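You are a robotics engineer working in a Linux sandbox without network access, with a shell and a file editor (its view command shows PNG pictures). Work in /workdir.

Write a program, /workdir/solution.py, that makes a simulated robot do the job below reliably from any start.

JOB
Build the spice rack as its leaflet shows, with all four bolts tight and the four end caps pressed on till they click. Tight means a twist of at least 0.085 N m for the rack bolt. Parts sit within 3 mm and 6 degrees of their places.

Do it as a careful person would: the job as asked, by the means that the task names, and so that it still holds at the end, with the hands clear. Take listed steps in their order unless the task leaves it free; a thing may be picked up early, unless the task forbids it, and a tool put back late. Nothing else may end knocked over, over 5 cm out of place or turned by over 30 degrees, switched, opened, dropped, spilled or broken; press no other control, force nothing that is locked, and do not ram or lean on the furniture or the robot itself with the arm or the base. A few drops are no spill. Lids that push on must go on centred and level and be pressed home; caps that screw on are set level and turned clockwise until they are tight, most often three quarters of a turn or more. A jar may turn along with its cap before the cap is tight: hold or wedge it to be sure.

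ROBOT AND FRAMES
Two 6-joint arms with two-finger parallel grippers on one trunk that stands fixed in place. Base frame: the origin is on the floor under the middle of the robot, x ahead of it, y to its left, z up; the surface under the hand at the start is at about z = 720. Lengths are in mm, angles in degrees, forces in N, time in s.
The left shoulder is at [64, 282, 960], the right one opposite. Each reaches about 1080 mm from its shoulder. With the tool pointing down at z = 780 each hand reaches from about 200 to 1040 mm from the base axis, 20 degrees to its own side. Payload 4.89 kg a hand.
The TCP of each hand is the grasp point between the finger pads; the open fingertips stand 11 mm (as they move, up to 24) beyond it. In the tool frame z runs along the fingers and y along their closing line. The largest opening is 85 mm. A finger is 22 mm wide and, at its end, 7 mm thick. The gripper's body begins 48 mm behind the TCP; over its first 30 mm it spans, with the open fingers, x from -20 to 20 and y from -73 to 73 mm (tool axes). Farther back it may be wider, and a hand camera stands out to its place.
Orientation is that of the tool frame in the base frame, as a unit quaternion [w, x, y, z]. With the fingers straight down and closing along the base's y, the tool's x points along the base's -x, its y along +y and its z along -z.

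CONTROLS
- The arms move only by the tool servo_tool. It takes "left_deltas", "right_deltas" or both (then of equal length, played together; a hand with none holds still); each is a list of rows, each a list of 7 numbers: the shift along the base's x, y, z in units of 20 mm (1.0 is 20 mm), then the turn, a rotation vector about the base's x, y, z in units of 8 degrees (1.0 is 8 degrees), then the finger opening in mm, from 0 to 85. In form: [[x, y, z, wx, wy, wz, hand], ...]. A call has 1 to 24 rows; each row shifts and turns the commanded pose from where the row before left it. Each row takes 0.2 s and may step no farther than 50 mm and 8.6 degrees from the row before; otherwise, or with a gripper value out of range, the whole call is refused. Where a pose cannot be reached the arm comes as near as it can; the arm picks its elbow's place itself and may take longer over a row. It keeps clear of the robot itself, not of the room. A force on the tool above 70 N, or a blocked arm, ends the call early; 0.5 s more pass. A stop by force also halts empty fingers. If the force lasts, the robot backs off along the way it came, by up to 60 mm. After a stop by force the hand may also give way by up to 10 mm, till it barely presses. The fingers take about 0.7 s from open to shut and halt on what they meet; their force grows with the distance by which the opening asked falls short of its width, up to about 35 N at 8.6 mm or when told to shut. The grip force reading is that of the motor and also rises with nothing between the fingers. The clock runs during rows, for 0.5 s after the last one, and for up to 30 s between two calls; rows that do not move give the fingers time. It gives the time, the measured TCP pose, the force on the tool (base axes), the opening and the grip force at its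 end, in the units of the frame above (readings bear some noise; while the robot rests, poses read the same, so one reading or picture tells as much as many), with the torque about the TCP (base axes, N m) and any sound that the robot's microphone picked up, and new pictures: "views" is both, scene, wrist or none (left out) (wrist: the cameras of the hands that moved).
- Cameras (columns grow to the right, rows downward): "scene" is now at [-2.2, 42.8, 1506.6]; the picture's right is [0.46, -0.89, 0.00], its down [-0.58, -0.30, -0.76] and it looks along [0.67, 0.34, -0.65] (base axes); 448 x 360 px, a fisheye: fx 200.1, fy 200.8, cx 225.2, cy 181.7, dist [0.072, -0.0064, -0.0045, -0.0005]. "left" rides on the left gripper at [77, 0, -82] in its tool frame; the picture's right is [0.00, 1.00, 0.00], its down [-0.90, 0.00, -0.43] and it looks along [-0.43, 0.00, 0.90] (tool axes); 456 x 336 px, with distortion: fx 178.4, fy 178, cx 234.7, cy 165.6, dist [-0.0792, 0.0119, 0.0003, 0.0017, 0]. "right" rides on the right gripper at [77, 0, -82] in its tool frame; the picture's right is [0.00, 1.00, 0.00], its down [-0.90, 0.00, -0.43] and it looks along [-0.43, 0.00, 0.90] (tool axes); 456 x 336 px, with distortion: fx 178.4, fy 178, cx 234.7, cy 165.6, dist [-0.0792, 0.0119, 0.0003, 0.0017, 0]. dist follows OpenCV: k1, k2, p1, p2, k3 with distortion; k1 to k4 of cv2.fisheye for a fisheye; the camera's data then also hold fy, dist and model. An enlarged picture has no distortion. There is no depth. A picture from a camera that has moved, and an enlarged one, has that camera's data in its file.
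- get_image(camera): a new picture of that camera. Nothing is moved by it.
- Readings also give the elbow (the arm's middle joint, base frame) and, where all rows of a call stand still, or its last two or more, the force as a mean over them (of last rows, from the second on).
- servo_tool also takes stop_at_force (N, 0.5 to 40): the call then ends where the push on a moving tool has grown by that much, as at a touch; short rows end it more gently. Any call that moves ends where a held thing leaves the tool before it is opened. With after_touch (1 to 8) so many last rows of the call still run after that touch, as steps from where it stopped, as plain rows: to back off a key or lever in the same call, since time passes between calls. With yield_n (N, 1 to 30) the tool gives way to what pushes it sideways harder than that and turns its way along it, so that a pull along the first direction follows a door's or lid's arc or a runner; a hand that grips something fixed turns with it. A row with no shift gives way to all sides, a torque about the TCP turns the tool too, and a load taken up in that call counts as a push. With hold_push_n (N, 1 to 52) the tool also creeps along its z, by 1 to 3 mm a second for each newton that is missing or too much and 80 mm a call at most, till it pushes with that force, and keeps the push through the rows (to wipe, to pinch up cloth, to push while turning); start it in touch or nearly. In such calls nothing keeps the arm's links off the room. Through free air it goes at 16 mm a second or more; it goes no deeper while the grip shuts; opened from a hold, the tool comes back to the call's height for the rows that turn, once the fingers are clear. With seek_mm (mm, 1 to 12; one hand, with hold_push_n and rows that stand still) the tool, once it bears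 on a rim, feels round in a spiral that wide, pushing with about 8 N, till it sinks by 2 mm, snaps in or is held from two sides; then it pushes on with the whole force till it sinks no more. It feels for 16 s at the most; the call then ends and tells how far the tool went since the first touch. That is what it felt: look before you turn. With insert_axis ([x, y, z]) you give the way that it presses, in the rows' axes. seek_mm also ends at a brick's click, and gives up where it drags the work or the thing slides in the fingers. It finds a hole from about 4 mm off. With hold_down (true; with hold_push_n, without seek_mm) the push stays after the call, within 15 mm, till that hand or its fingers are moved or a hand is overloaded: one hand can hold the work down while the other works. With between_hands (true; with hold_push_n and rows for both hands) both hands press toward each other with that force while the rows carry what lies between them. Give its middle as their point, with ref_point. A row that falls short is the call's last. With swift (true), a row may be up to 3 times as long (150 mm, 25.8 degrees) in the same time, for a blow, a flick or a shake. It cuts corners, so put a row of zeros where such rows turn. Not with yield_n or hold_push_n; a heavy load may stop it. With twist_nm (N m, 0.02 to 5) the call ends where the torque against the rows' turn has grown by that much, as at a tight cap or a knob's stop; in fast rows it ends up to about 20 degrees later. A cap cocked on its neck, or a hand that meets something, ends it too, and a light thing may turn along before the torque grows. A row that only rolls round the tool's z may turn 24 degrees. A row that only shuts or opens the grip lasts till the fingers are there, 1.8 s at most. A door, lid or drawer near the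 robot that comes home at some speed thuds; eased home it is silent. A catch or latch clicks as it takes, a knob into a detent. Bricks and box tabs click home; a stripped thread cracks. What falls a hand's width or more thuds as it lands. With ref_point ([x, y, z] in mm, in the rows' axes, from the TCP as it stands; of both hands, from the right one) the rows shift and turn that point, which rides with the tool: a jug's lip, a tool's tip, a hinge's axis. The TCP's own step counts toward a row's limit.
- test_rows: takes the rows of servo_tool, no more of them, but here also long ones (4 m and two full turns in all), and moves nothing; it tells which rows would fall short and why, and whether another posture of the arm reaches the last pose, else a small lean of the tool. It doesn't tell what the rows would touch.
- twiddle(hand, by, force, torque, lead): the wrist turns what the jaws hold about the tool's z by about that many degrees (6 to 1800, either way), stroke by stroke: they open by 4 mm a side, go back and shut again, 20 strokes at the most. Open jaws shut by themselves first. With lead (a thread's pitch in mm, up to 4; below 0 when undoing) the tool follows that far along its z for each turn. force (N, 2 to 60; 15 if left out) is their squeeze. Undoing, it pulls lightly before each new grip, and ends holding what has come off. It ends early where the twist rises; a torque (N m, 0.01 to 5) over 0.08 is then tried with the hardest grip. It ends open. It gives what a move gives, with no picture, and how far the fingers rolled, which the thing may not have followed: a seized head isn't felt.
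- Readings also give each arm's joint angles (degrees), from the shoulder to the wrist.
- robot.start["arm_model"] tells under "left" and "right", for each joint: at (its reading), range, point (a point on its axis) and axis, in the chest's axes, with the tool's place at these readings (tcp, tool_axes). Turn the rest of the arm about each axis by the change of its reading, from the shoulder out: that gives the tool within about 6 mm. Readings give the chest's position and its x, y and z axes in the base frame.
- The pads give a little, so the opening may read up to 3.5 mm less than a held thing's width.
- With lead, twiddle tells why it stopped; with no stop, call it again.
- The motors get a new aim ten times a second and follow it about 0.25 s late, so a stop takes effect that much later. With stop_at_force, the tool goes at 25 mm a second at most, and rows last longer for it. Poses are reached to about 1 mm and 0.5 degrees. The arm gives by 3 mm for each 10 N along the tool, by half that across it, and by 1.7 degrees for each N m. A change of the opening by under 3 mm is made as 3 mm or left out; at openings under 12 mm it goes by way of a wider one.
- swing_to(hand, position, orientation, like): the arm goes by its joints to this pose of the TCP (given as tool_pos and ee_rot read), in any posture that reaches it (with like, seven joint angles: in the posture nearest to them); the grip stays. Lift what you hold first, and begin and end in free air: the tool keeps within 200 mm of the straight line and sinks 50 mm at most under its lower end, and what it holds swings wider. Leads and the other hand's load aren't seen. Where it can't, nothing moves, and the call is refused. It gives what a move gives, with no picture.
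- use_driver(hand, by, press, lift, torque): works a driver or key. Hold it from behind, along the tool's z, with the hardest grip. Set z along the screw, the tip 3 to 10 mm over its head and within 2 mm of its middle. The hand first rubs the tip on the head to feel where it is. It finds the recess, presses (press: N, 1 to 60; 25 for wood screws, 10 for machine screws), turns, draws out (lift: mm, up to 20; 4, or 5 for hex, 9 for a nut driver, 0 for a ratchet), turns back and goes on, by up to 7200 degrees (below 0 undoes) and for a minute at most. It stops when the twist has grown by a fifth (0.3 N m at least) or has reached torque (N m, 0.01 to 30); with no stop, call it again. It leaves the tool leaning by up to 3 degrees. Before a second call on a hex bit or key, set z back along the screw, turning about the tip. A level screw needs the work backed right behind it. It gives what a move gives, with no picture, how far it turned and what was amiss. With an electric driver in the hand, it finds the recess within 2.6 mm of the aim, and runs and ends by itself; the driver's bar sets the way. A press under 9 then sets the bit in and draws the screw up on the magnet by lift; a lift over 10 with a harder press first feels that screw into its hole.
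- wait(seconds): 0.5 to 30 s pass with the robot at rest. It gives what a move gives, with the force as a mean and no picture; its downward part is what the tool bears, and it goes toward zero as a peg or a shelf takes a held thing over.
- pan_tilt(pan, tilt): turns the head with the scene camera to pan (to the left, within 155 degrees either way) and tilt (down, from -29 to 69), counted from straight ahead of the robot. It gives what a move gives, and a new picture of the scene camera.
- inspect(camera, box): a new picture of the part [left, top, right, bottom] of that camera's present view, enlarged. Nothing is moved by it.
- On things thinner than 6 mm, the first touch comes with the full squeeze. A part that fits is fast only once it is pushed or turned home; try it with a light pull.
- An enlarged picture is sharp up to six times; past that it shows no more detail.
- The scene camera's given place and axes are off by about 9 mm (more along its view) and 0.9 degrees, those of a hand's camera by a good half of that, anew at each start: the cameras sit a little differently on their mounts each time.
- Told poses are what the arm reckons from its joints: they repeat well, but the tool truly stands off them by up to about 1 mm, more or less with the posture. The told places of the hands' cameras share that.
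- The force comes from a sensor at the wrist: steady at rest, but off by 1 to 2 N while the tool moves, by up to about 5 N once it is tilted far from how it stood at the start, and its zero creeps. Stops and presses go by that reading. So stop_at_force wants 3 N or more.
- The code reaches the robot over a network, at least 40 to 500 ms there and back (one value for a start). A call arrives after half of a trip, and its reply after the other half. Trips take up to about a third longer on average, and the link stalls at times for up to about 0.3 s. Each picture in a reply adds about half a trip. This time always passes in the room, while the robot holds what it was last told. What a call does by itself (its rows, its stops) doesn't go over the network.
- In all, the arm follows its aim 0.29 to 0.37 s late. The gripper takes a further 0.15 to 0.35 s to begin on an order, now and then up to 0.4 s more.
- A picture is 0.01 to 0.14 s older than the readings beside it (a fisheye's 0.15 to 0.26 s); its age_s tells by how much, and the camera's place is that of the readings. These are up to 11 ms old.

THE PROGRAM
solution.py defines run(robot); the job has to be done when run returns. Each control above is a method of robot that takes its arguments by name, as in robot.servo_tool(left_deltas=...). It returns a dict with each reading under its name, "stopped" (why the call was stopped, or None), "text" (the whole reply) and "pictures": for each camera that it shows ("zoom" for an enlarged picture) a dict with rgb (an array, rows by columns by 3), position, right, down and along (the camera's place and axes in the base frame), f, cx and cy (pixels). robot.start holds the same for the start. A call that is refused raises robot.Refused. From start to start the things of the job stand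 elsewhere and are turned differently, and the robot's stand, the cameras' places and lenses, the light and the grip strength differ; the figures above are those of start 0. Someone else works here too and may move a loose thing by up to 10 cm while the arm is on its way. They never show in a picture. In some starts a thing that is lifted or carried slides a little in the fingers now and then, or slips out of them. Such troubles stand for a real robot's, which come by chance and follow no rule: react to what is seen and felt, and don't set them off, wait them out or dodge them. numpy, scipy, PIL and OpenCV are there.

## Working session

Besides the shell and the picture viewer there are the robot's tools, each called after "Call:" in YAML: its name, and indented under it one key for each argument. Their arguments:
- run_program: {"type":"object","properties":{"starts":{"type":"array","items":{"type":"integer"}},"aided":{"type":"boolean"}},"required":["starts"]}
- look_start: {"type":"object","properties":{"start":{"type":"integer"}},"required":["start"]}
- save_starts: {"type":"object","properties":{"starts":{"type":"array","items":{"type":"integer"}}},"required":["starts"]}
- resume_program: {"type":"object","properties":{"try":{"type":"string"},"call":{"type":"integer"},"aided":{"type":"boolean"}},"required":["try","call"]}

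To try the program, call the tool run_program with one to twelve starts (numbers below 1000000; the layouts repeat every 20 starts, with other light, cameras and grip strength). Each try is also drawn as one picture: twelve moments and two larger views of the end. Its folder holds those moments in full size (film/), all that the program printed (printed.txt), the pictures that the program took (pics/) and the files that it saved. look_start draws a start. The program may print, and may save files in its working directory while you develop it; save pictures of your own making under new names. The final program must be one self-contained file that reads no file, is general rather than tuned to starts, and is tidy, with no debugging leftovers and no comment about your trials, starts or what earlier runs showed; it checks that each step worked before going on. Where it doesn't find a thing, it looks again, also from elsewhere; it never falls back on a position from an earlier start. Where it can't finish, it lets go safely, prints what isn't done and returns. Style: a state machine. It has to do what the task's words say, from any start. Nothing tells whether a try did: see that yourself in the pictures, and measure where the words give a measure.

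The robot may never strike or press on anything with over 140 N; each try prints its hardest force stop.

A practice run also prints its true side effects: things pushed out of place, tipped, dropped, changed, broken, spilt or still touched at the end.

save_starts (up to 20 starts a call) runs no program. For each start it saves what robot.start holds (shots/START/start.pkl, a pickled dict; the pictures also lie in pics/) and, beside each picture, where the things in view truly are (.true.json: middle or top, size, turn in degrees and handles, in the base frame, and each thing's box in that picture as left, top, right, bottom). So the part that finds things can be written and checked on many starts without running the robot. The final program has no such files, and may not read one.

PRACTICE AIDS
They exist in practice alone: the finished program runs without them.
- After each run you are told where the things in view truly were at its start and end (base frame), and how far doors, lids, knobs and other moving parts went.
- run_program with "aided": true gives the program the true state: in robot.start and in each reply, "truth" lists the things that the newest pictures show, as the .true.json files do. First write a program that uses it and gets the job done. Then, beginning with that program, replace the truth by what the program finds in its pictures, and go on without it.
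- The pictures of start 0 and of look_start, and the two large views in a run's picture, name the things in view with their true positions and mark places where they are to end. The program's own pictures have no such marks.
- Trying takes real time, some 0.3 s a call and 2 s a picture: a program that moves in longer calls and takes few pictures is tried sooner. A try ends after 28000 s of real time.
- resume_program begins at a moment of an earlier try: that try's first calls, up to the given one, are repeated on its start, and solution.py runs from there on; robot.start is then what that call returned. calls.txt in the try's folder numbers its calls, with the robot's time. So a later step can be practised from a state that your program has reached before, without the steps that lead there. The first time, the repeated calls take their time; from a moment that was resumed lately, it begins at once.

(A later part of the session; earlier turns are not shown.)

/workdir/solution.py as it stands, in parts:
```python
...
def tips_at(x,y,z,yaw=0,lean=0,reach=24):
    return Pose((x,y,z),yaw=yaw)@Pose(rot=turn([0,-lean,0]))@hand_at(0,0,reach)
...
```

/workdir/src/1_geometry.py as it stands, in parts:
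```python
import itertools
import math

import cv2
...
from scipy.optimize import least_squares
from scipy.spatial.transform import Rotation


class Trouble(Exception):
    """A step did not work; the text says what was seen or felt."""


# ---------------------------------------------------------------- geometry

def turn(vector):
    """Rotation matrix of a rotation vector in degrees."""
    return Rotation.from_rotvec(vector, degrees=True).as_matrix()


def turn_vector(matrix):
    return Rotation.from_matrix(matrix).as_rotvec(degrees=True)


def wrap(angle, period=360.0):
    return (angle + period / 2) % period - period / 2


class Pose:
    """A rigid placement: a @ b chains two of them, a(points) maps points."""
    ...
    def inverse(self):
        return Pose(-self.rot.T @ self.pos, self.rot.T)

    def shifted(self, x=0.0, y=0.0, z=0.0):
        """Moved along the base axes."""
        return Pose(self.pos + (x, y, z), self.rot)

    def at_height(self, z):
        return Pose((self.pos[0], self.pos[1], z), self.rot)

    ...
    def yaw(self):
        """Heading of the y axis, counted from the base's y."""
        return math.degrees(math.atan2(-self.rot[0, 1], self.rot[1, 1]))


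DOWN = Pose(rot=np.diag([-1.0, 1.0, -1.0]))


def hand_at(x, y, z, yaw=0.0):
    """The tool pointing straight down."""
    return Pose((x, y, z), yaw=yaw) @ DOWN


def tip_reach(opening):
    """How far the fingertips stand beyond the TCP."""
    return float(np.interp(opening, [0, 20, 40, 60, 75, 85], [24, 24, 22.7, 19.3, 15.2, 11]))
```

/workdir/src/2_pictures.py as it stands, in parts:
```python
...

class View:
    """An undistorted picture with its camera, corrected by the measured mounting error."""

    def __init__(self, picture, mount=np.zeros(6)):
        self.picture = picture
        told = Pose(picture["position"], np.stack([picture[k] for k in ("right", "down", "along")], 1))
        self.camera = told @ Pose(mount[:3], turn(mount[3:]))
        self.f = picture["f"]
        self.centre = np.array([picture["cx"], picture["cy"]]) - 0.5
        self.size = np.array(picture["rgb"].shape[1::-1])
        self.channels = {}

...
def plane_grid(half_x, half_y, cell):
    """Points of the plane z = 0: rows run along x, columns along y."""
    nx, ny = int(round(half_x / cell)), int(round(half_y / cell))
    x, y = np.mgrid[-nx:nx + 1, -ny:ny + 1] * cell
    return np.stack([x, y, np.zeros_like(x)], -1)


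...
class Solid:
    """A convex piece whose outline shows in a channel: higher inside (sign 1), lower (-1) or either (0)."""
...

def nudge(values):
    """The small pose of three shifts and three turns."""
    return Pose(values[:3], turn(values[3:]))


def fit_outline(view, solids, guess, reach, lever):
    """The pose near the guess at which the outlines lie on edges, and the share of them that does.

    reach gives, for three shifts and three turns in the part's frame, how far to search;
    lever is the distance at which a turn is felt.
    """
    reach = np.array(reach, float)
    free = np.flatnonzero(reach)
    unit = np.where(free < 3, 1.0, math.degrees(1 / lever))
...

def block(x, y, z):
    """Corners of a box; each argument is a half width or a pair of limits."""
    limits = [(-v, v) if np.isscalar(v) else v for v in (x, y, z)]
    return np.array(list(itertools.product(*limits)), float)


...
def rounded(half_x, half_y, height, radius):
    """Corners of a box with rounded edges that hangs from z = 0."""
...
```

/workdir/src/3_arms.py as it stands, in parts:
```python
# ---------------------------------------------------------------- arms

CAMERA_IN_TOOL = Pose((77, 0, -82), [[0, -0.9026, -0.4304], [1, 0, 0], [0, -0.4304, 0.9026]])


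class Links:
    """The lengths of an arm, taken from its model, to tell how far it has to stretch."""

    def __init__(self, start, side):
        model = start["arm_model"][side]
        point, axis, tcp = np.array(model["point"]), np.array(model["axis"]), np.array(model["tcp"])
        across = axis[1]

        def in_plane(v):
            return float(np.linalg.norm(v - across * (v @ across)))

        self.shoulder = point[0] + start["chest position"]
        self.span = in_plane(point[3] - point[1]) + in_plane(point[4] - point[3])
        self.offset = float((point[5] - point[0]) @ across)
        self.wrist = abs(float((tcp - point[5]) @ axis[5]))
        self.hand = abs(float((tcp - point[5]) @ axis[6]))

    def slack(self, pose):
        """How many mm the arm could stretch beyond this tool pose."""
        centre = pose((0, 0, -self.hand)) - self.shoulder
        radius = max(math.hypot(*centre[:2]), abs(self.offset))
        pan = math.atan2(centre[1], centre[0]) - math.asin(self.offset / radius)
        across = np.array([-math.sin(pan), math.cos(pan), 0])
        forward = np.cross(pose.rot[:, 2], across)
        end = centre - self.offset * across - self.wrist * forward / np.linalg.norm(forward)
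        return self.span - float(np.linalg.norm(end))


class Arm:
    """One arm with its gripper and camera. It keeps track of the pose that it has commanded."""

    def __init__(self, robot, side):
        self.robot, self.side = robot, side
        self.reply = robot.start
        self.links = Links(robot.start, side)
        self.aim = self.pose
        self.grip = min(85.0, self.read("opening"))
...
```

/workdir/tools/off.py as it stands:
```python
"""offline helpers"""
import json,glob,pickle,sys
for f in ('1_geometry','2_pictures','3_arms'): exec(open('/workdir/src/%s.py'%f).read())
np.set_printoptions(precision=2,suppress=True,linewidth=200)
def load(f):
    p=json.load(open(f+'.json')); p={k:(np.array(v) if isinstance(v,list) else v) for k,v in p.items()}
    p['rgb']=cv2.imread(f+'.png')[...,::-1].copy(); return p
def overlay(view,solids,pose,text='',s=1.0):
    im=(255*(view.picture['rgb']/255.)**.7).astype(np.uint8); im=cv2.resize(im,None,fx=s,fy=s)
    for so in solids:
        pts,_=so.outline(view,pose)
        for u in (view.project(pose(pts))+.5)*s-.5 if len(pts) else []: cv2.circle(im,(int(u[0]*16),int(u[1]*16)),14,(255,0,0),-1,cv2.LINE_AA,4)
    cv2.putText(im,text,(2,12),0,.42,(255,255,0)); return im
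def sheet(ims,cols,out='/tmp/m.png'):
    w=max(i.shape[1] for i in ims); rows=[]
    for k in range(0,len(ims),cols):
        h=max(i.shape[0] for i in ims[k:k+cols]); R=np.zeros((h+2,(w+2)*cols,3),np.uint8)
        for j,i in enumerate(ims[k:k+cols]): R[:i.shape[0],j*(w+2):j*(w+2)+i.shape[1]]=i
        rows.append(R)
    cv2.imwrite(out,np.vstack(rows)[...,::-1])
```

View /tmp/m.png

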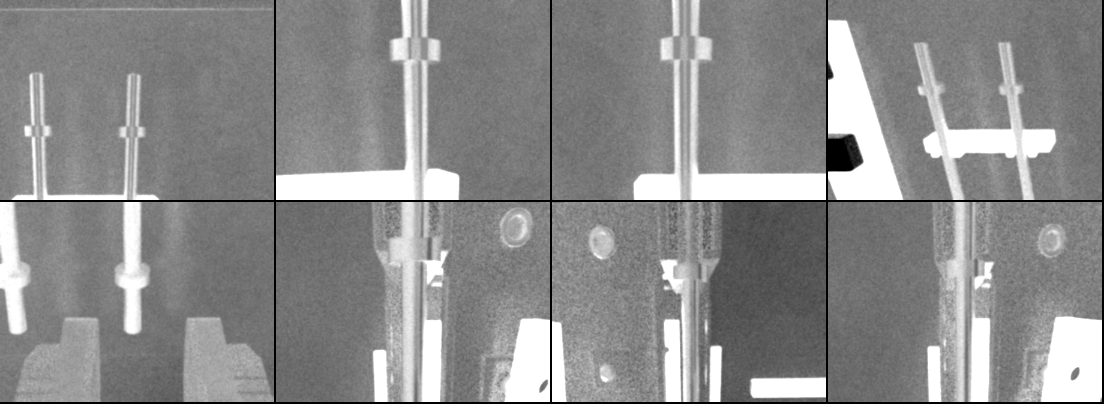

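```bash
cd /workdir && python3 - <<'EOF'
import pickle,json,glob
import numpy as np
for k in (0,1,5,9,13):
    s=pickle.load(open('shots/%d/start.pkl'%k,'rb'))
    p=s['pictures']['left']; q=s['pictures']['scene']
    print(k,s['chest position'],s['left_tool_pos'],s['right_tool_pos'],s['left_ee_rot'],s['head pan, tilt'],{a:p[a] for a in ('f','cx','cy','dist')},np.array(p['position'])-s['left_tool_pos'],q['position'],q['f'],q['rgb'].shape,p['rgb'].shape)
print(list(p))
zs=set()
for k in range(20):
    for f in glob.glob('shots/%d/pics/*.true.json'%k):
        t=json.load(open(f)); t=t if isinstance(t,list) else t.get('things',t)
        for o in t:
            if o['name'] in('upper shelf',): zs.add(o['centre'][2])
print(zs)
for k in range(20):
    s=pickle.load(open('shots/%d/start.pkl'%k,'rb')); print([int(v) for v in s['left_tool_pos']+s['right_tool_pos']],end=' ')
EOF
cat runs/003_start0/pics/003_zoom.json; grep -n "inspect\|pan_tilt" runs/003_start0/solution.py
```

```text
0 [-0.1, 0.0, 960.1] [568.3, 301.8, 971.6] [632.5, -295.2, 1061.2] [0.0, -0.001, 1.0, 0.0] [27.1, 40.9] {'f': 178.4, 'cx': 234.7, 'cy': 165.6, 'dist': array([-0.0792,  0.0119,  0.0003,  0.0017,  0.    ])} [-77.3   0.   80.7] [  -2.2   42.8 1506.6] 200.1 (360, 448, 3) (336, 456, 3)
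1 [-0.0, -0.0, 960.0] [643.6, 150.5, 984.4] [691.1, -402.5, 990.1] [0.0, 0.0, 1.0, 0.0] [-18.9, 32.5] {'f': 178.4, 'cx': 234.7, 'cy': 165.6, 'dist': array([-0.0792,  0.0119,  0.0003,  0.0017,  0.    ])} [-76.6   0.2  80.8] [   8.8  -32.4 1520.9] 200.1 (360, 448, 3) (336, 456, 3)
5 [-0.1, -0.1, 960.0] [581.5, 212.5, 1050.1] [622.9, -270.5, 992.9] [0.0, 0.0, 1.0, -0.001] [22.8, 36.4] {'f': 178.4, 'cx': 234.7, 'cy': 165.6, 'dist': array([-0.0792,  0.0119,  0.0003,  0.0017,  0.    ])} [-76.4   0.5  80.9] [   3.9   37.9 1514.1] 200.1 (360, 448, 3) (336, 456, 3)
9 [0.1, 0.0, 960.0] [691.7, 206.6, 999.6] [616.6, -483.8, 973.9] [0.0, -0.001, 1.0, -0.001] [11.3, 63.7] {'f': 178.4, 'cx': 234.7, 'cy': 165.6, 'dist': array([-0.0792,  0.0119,  0.0003,  0.0017,  0.    ])} [-77.1   0.2  80.6] [ -19.4   13.3 1473.9] 200.1 (360, 448, 3) (336, 456, 3)
13 [0.1, -0.1, 960.1] [637.1, 326.3, 1063.7] [616.4, -301.2, 1068.1] [0.0, 0.0, 1.0, 0.0] [12.9, 23.3] {'f': 178.4, 'cx': 234.7, 'cy': 165.6, 'dist': array([-0.0792,  0.0119,  0.0003,  0.0017,  0.    ])} [-76.8  -0.1  80.4] [  15.6   23.3 1537.3] 200.1 (360, 448, 3) (336, 456, 3)
['position', 'right', 'down', 'along', 'f', 'cx', 'cy', 'fy', 'dist', 'model', 'age_s', 'rgb']
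{755.0}
[568, 301, 971, 632, -295, 1061] [643, 150, 984, 691, -402, 990] [638, 427, 1055, 623, -136, 1067] [618, 222, 984, 680, -352, 992] [544, 135, 1065, 633, -354, 1073] [581, 212, 1050, 622, -270, 992] [570, 372, 1017, 548, -116, 1032] [611, 118, 1055, 518, -343, 1024] [588, 207, 989, 536, -164, 1049] [691, 206, 999, 616, -483, 973] [717, 256, 972, 581, -273, 982] [654, 312, 1016, 641, -294, 1017] [679, 275, 1032, 543, -245, 1015] [637, 326, 1063, 616, -301, 1068] [724, 320, 986, 609, -149, 1048] [531, 179, 1067, 515, -219, 1075] [622, 216, 1003, 638, -380, 1016] [578, 190, 1037, 628, -374, 1003] [654, 202, 1000, 543, -366, 1026] [538, 155, 1077, 594, -395, 1081] {"position": [8.9, 0.0, 1508.1], "right": [0.0008, -1.0, 0.0], "down": [-0.6424, -0.0005, -0.7664], "along": [0.7664, 0.0006, -0.6424], "f": 348.0, "cx": 258.2, "cy": 141.2, "age_s": 0.202}3:    r=robot.pan_tilt(pan=0,tilt=40)
16:    r=robot.inspect(camera='scene',box=[int(u-45),int(v-36),int(u+45),int(v+36)])
18:    r=robot.inspect(camera='scene',box=[int(u-110),int(v),int(u+110),int(v+110)])
19:    r=robot.inspect(camera='left',box=[0,90,230,260])
21:    r=robot.inspect(camera='left',box=[200,90,360,320])
22:    r=robot.inspect(camera='right',box=[210,60,340,210])
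```

```bash
cd /workdir && python3 - <<'EOF'
s=open('src/1_geometry.py').read()
s=s.replace('''    """A step did not work; the text says what was seen or felt."""
''','''    """A step did not work; the text says what was seen or felt."""


class Slipped(Trouble):
    """The thing in the fingers has left them."""
''')
s=s.replace('''def tip_reach(''','''def tips_at(x, y, z, lean=0.0):
    """The tool with its shut fingertips at this point, leaning about the fingers' closing line."""
    return Pose((x, y, z), turn([0, -lean, 0])) @ hand_at(0, 0, tip_reach(0))


def tip_reach(''')
s=s.replace('''        return math.degrees(math.atan2(-self.rot[0, 1], self.rot[1, 1]))
''','''        return math.degrees(math.atan2(-self.rot[0, 1], self.rot[1, 1]))

    @property
    def tilt(self):
        """Angle between the z axis and the vertical, up or down."""
        return math.degrees(math.acos(min(1.0, abs(self.rot[2, 2]))))
''')
open('src/1_geometry.py','w').write(s)
s=open('src/2_pictures.py').read()
s=s.replace('''    def __init__(self, picture, mount=np.zeros(6)):
        self.picture = picture
        told = Pose(picture["position"], np.stack([picture[k] for k in ("right", "down", "along")], 1))
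        self.camera = told @ Pose(mount[:3], turn(mount[3:]))
''','''    def __init__(self, picture, level, mount=np.zeros(6)):
        self.picture = picture
        self.camera = camera_pose(picture).shifted(z=-level) @ nudge(mount)
''')
s=s.replace('''class View:''','''def camera_pose(picture):
    return Pose(picture["position"], np.stack([picture[k] for k in ("right", "down", "along")], 1))


class View:''')
a=s.index('def nudge(');b=s.index('def fit_outline(')
nud=s[a:b]; s=s[:a]+s[b:]
a=s.index('def block(')
shapes=s[a:]; s=s[:a]
open('src/2_pictures.py','w').write(s)
g=open('src/1_geometry.py').read()
g=g.replace('DOWN = Pose(',nud+'DOWN = Pose(')+shapes
open('src/1_geometry.py','w').write(g)
s=open('src/3_arms.py').read()
a=s.index('class Links:');b=s.index('class Arm:')
links=s[a:b]
open('src/3_arms.py','w').write('''# ---------------------------------------------------------------- arms

'''+links+'''@functools.cache
def hand_points(opening):
    """Points on the outside of the hand in the tool frame; those behind the fingers stand off a little."""
    half = opening / 2
    back, along_x, along_y = np.array([
        (0, 11, half + 7), (7, 11, half + 7), (8, 11, half + 13.5), (38, 11, half + 13.5), (45, 16, half + 30),
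        (65, 23, 50 + opening / 4), (95, 26, 71 + opening / 10), (115, 34, 71), (135, 46, 51), (220, 55, 55)]).T
    points = []
    for depth in (0, 4, 7, *range(8, 220, 6)):
        x, y = np.interp(depth, back, along_x), np.interp(depth, back, along_y)
        z = tip_reach(opening) - depth
        across = np.linspace(half if depth < 45 else 0, y, 3 if depth < 45 else 7)
        for side in (-1, 1):
            points += [(u, side * y, z) for u in np.linspace(-x, x, 5)]
            points += [(u, side * v, z) for u in (-x, x) for v in across[:-1]]
    camera = itertools.product(np.linspace(30, 105, 7), np.linspace(-28, 28, 5), (-68, -90, -112))
    return np.array([*points, *camera])


class Arm:
    """One arm with its gripper and camera. Heights count from the kit's board, as this arm feels it."""

    def __init__(self, robot, side):
        self.robot, self.side = robot, side
        self.reply = robot.start
        self.links = Links(robot.start, side)
        self.lens = robot.start["pictures"][side]
        self.level = BOARD_HEIGHT
        self.mount = np.zeros(6)
        self.calibrated = False
        self.camera = self.pose.inverse() @ camera_pose(self.lens).shifted(z=-self.level)
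        self.aim = self.pose
        self.grip = min(85.0, self.read("opening"))

    def read(self, name):
        return self.reply[f"{self.side}_{name}"]

    @property
    def pose(self):
        w, x, y, z = self.read("ee_rot")
        return Pose(self.read("tool_pos"), Rotation.from_quat([x, y, z, w]).as_matrix()).shifted(z=-self.level)

    def slack(self, pose):
        return self.links.slack(pose.shifted(z=self.level))

    def outward(self, point):
        way = (point - self.links.shoulder) * (1, 1, 0)
        return way / np.linalg.norm(way)

    def leaning(self, pose, pivot, slack=20.0):
        """The pose, leant about the pivot as far as the arm needs to reach it."""
        axis = np.cross(self.outward(pose.pos), (0, 0, 1))
        for angle in range(0, 41, 2):
            leant = Pose(pivot, turn(axis * angle)) @ pose.shifted(*-np.asarray(pivot))
            if self.slack(leant) >= slack:
                return leant
        raise Trouble(f"the {self.side} arm does not reach {np.round(pose.pos)}")

    def drawn_in(self, pose):
        """The pose, drawn toward the shoulder as far as the arm needs to reach it."""
        while self.slack(pose) < 5:
            pose = pose.shifted(*-4 * self.outward(pose.pos))
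        return pose

    def play(self, poses, **options):
        """Go through these poses, one a row. Gives the reason of a stop, or None."""
        for first in range(0, len(poses), 24):
            rows = []
            for pose in poses[first:first + 24]:
                rows.append([*(pose.pos - self.aim.pos) / 20, *turn_vector(pose.rot @ self.aim.rot.T) / 8, self.grip])
                self.aim = pose
            self.reply = self.robot.servo_tool(**{f"{self.side}_deltas": np.array(rows).tolist()}, **options)
            stop = self.reply["stopped"]
            if stop:
                self.aim = self.pose
                if "left the tool" in stop:
                    raise Slipped("the part left the fingers")
                return stop
        return None

    def line(self, targets, step):
        """Poses along straight lines; the wrist turns through yaw 0, never through 180."""
        poses, last = [], self.aim
        for target in targets:
            ends = [np.r_[p.pos, p.yaw, turn_vector(hand_at(0, 0, 0, p.yaw).rot.T @ p.rot)] for p in (last, target)]
            change = ends[1] - ends[0]
            turning = abs(change[3]) + np.linalg.norm(change[4:])
            count = max(1, math.ceil(np.linalg.norm(change[:3]) / step), math.ceil(turning / 8))
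            for k in range(1, count + 1):
                v = ends[0] + change * k / count
                poses.append(Pose(v[:3], hand_at(0, 0, 0, v[3]).rot @ turn(v[4:])))
            last = target
        return poses

    def move(self, *targets, step=40.0):
        """A move through free air."""
        stop = self.play(self.line(targets, step) + [targets[-1]])
        if stop:
            raise Trouble(f"a move was cut short: {stop}")
        if np.linalg.norm(self.pose.pos - targets[-1].pos) > 5:
            self.aim = self.pose
            raise Trouble(f"the {self.side} arm did not get to {np.round(targets[-1].pos)}")

    def travel(self, target, height):
        """Up to the height, across and down to the target."""
        above = [self.drawn_in(p.at_height(height)) for p in (self.aim, target) if p.pos[2] < height - 1]
        self.move(*above, target)

    def settle(self, target, within=0.4, lever=0.0):
        """Come down to the target anew till the readings agree; the arm ignores very small orders."""
        trim = np.zeros(3)
        for _ in range(4):
            miss = (target.pos - self.pose.pos) * (1, 1, 0)
            twist = math.radians(abs(wrap(target.yaw - self.pose.yaw)))
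            if np.linalg.norm(miss) <= within and twist * lever <= 1.3 * within:
                break
            trim += 0.5 * miss
            aim = target.shifted(*trim)
            self.move(Pose(aim.pos + (0, 0, 3), turn([0, 0, 1.2 if lever else 0]) @ aim.rot), aim)

    def set_grip(self, opening):
        self.grip = opening
        self.play([self.aim])
        return self.read("opening")

    def feel_down(self, z, force=4.0, step=1.5):
        """Go slowly down to this height; true if something pushed back by that force on the way."""
        return self.play(self.line([self.aim.at_height(z)], step), stop_at_force=force) is not None

    def twiddle(self, **options):
        self.reply = self.robot.twiddle(hand=self.side, **options)
        self.aim, self.grip = self.pose, self.read("opening")
        return self.reply

    def look(self, points, margin):
        """An enlarged picture of the region around these points."""
        around = np.reshape(points, (-1, 1, 3)) + plane_grid(margin, margin, margin).reshape(-1, 3)
        local = (self.pose @ self.camera @ nudge(self.mount)).inverse()(around.reshape(-1, 3))
        flat = np.clip(local[:, :2] / np.maximum(local[:, 2:], 1.0), -1.6, 1.6)
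        r2, (k1, k2) = (flat ** 2).sum(1, keepdims=True), self.lens["dist"][:2]
        pixels = (self.lens["cx"], self.lens["cy"]) + self.lens["f"] * flat * (1 + k1 * r2 + k2 * r2 ** 2)
        size = np.array(self.lens["rgb"].shape[1::-1])
        low, high = np.clip(pixels.min(0), 0, size), np.clip(pixels.max(0), 0, size)
        extent = size * np.clip(((high - low) / size).max(), 1 / 6, 1)
        low = np.clip((low + high - extent) / 2, 0, size - extent)
        box = [int(round(v)) for v in (*low, *(low + extent))]
        return View(self.robot.inspect(camera=self.side, box=box)["pictures"]["zoom"], self.level, self.mount)


''')
g=open('src/1_geometry.py').read()
g=g.replace('import itertools\nimport math\n','import functools\nimport itertools\nimport math\nfrom dataclasses import dataclass\n')
g=g.replace('''Rotation


class Trouble''','''Rotation

BOARD_HEIGHT = 735.0


class Trouble''')
open('src/1_geometry.py','w').write(g)
EOF
cat > /tmp/t3.py <<'EOF'
exec(open('/workdir/tools/off.py').read())
ML=np.array([-5.6,-2.05,-6.6,-.19,-.6,.28]); MR=np.array([-1.17,-.85,-4.33,.08,-.3,.11])
# cap dimensions from several views
base=Pose((709.94,80.9,0),yaw=.1)
ims=[]
for n in ('476','485','530','510','555','491'):
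    v=View(load('/workdir/runs/020_start0/pics/%s_zoom'%n),735.2,MR)
    for h in (10,11,12,13):
        so=[Solid(rounded(9.25,9.25,h,1.5),'teal',1)]
        if n in('510','491','555'): g=base@Pose((50 if n!='555' else -50,-135,180)); r=[4,4,0,0,0,3]
        else:
            g=v.camera@nudge(MR).inverse()@Pose((77,0,-80.7), [[0, -0.9026, -0.4304], [1, 0, 0], [0, -0.4304, 0.9026]]).inverse()@Pose((0,0,18))@DOWN.inverse(); r=[4,2,0,0,10,0]
        p,sh=fit_outline(v,so,g,r,10); d=g.inverse()@p
        print(n,h,d.pos,turn_vector(d.rot),'%.2f'%sh)
        if h==12: ims.append(overlay(v,so+[Solid(block(6.6,6.6,(-19,-12)),'teal',1)],p,n,.8))
sheet(ims,3)
EOF
python3 /tmp/t3.py
```

```text
476 10 [-0.86  0.15  0.  ] [-0.   -6.66 -0.  ] 1.00
476 11 [-0.3   0.19  0.  ] [ 0.   -4.73 -0.  ] 1.00
476 12 [0.04 0.19 0.  ] [-0.   -4.73 -0.  ] 1.00
476 13 [-0.04  0.19  0.  ] [ 0.   -0.86 -0.  ] 0.92
485 10 [-1.5   0.15  0.  ] [ 0.   -4.94 -0.  ] 0.96
485 11 [-0.56  0.11  0.  ] [ 0. -0.  0.] 0.97
485 12 [-0.6   0.11  0.  ] [-0.   -4.73  0.  ] 0.83
485 13 [-0.79  0.15  0.  ] [-0.    0.43 -0.  ] 0.91
530 10 [-0.94  0.23 -0.  ] [  0.   -10.53  -0.  ] 1.00
530 11 [-0.04  0.19 -0.  ] [ 0.   -5.16 -0.  ] 1.00
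530 12 [1.5  0.19 0.  ] [0.   5.16 0.  ] 1.00
530 13 [-0.    0.23 -0.  ] [-0.   -1.93 -0.  ] 0.89
510 10 [0.26 1.01 0.  ] [ 0.    0.   -0.86] 0.84
510 11 [0.75 1.05 0.  ] [ 0.    0.   -0.64] 1.00
510 12 [1.01 1.05 0.  ] [ 0.    0.   -0.64] 1.00
510 13 [1.28 1.05 0.  ] [ 0.    0.   -0.21] 1.00
555 10 [0.19 0.45 0.  ] [0.   0.   0.86] 0.82
555 11 [0.9  0.45 0.  ] [0.   0.   0.43] 1.00
555 12 [1.16 0.45 0.  ] [0.   0.   0.43] 1.00
555 13 [1.42 0.45 0.  ] [0.   0.   0.86] 1.00
491 10 [0.19 1.09 0.  ] [ 0.    0.   -1.07] 0.79
491 11 [0.94 1.09 0.  ] [ 0.    0.   -1.29] 1.00
491 12 [1.2  1.09 0.  ] [ 0.    0.   -0.86] 1.00
491 13 [1.46 1.09 0.  ] [ 0.    0.   -0.86] 1.00
```

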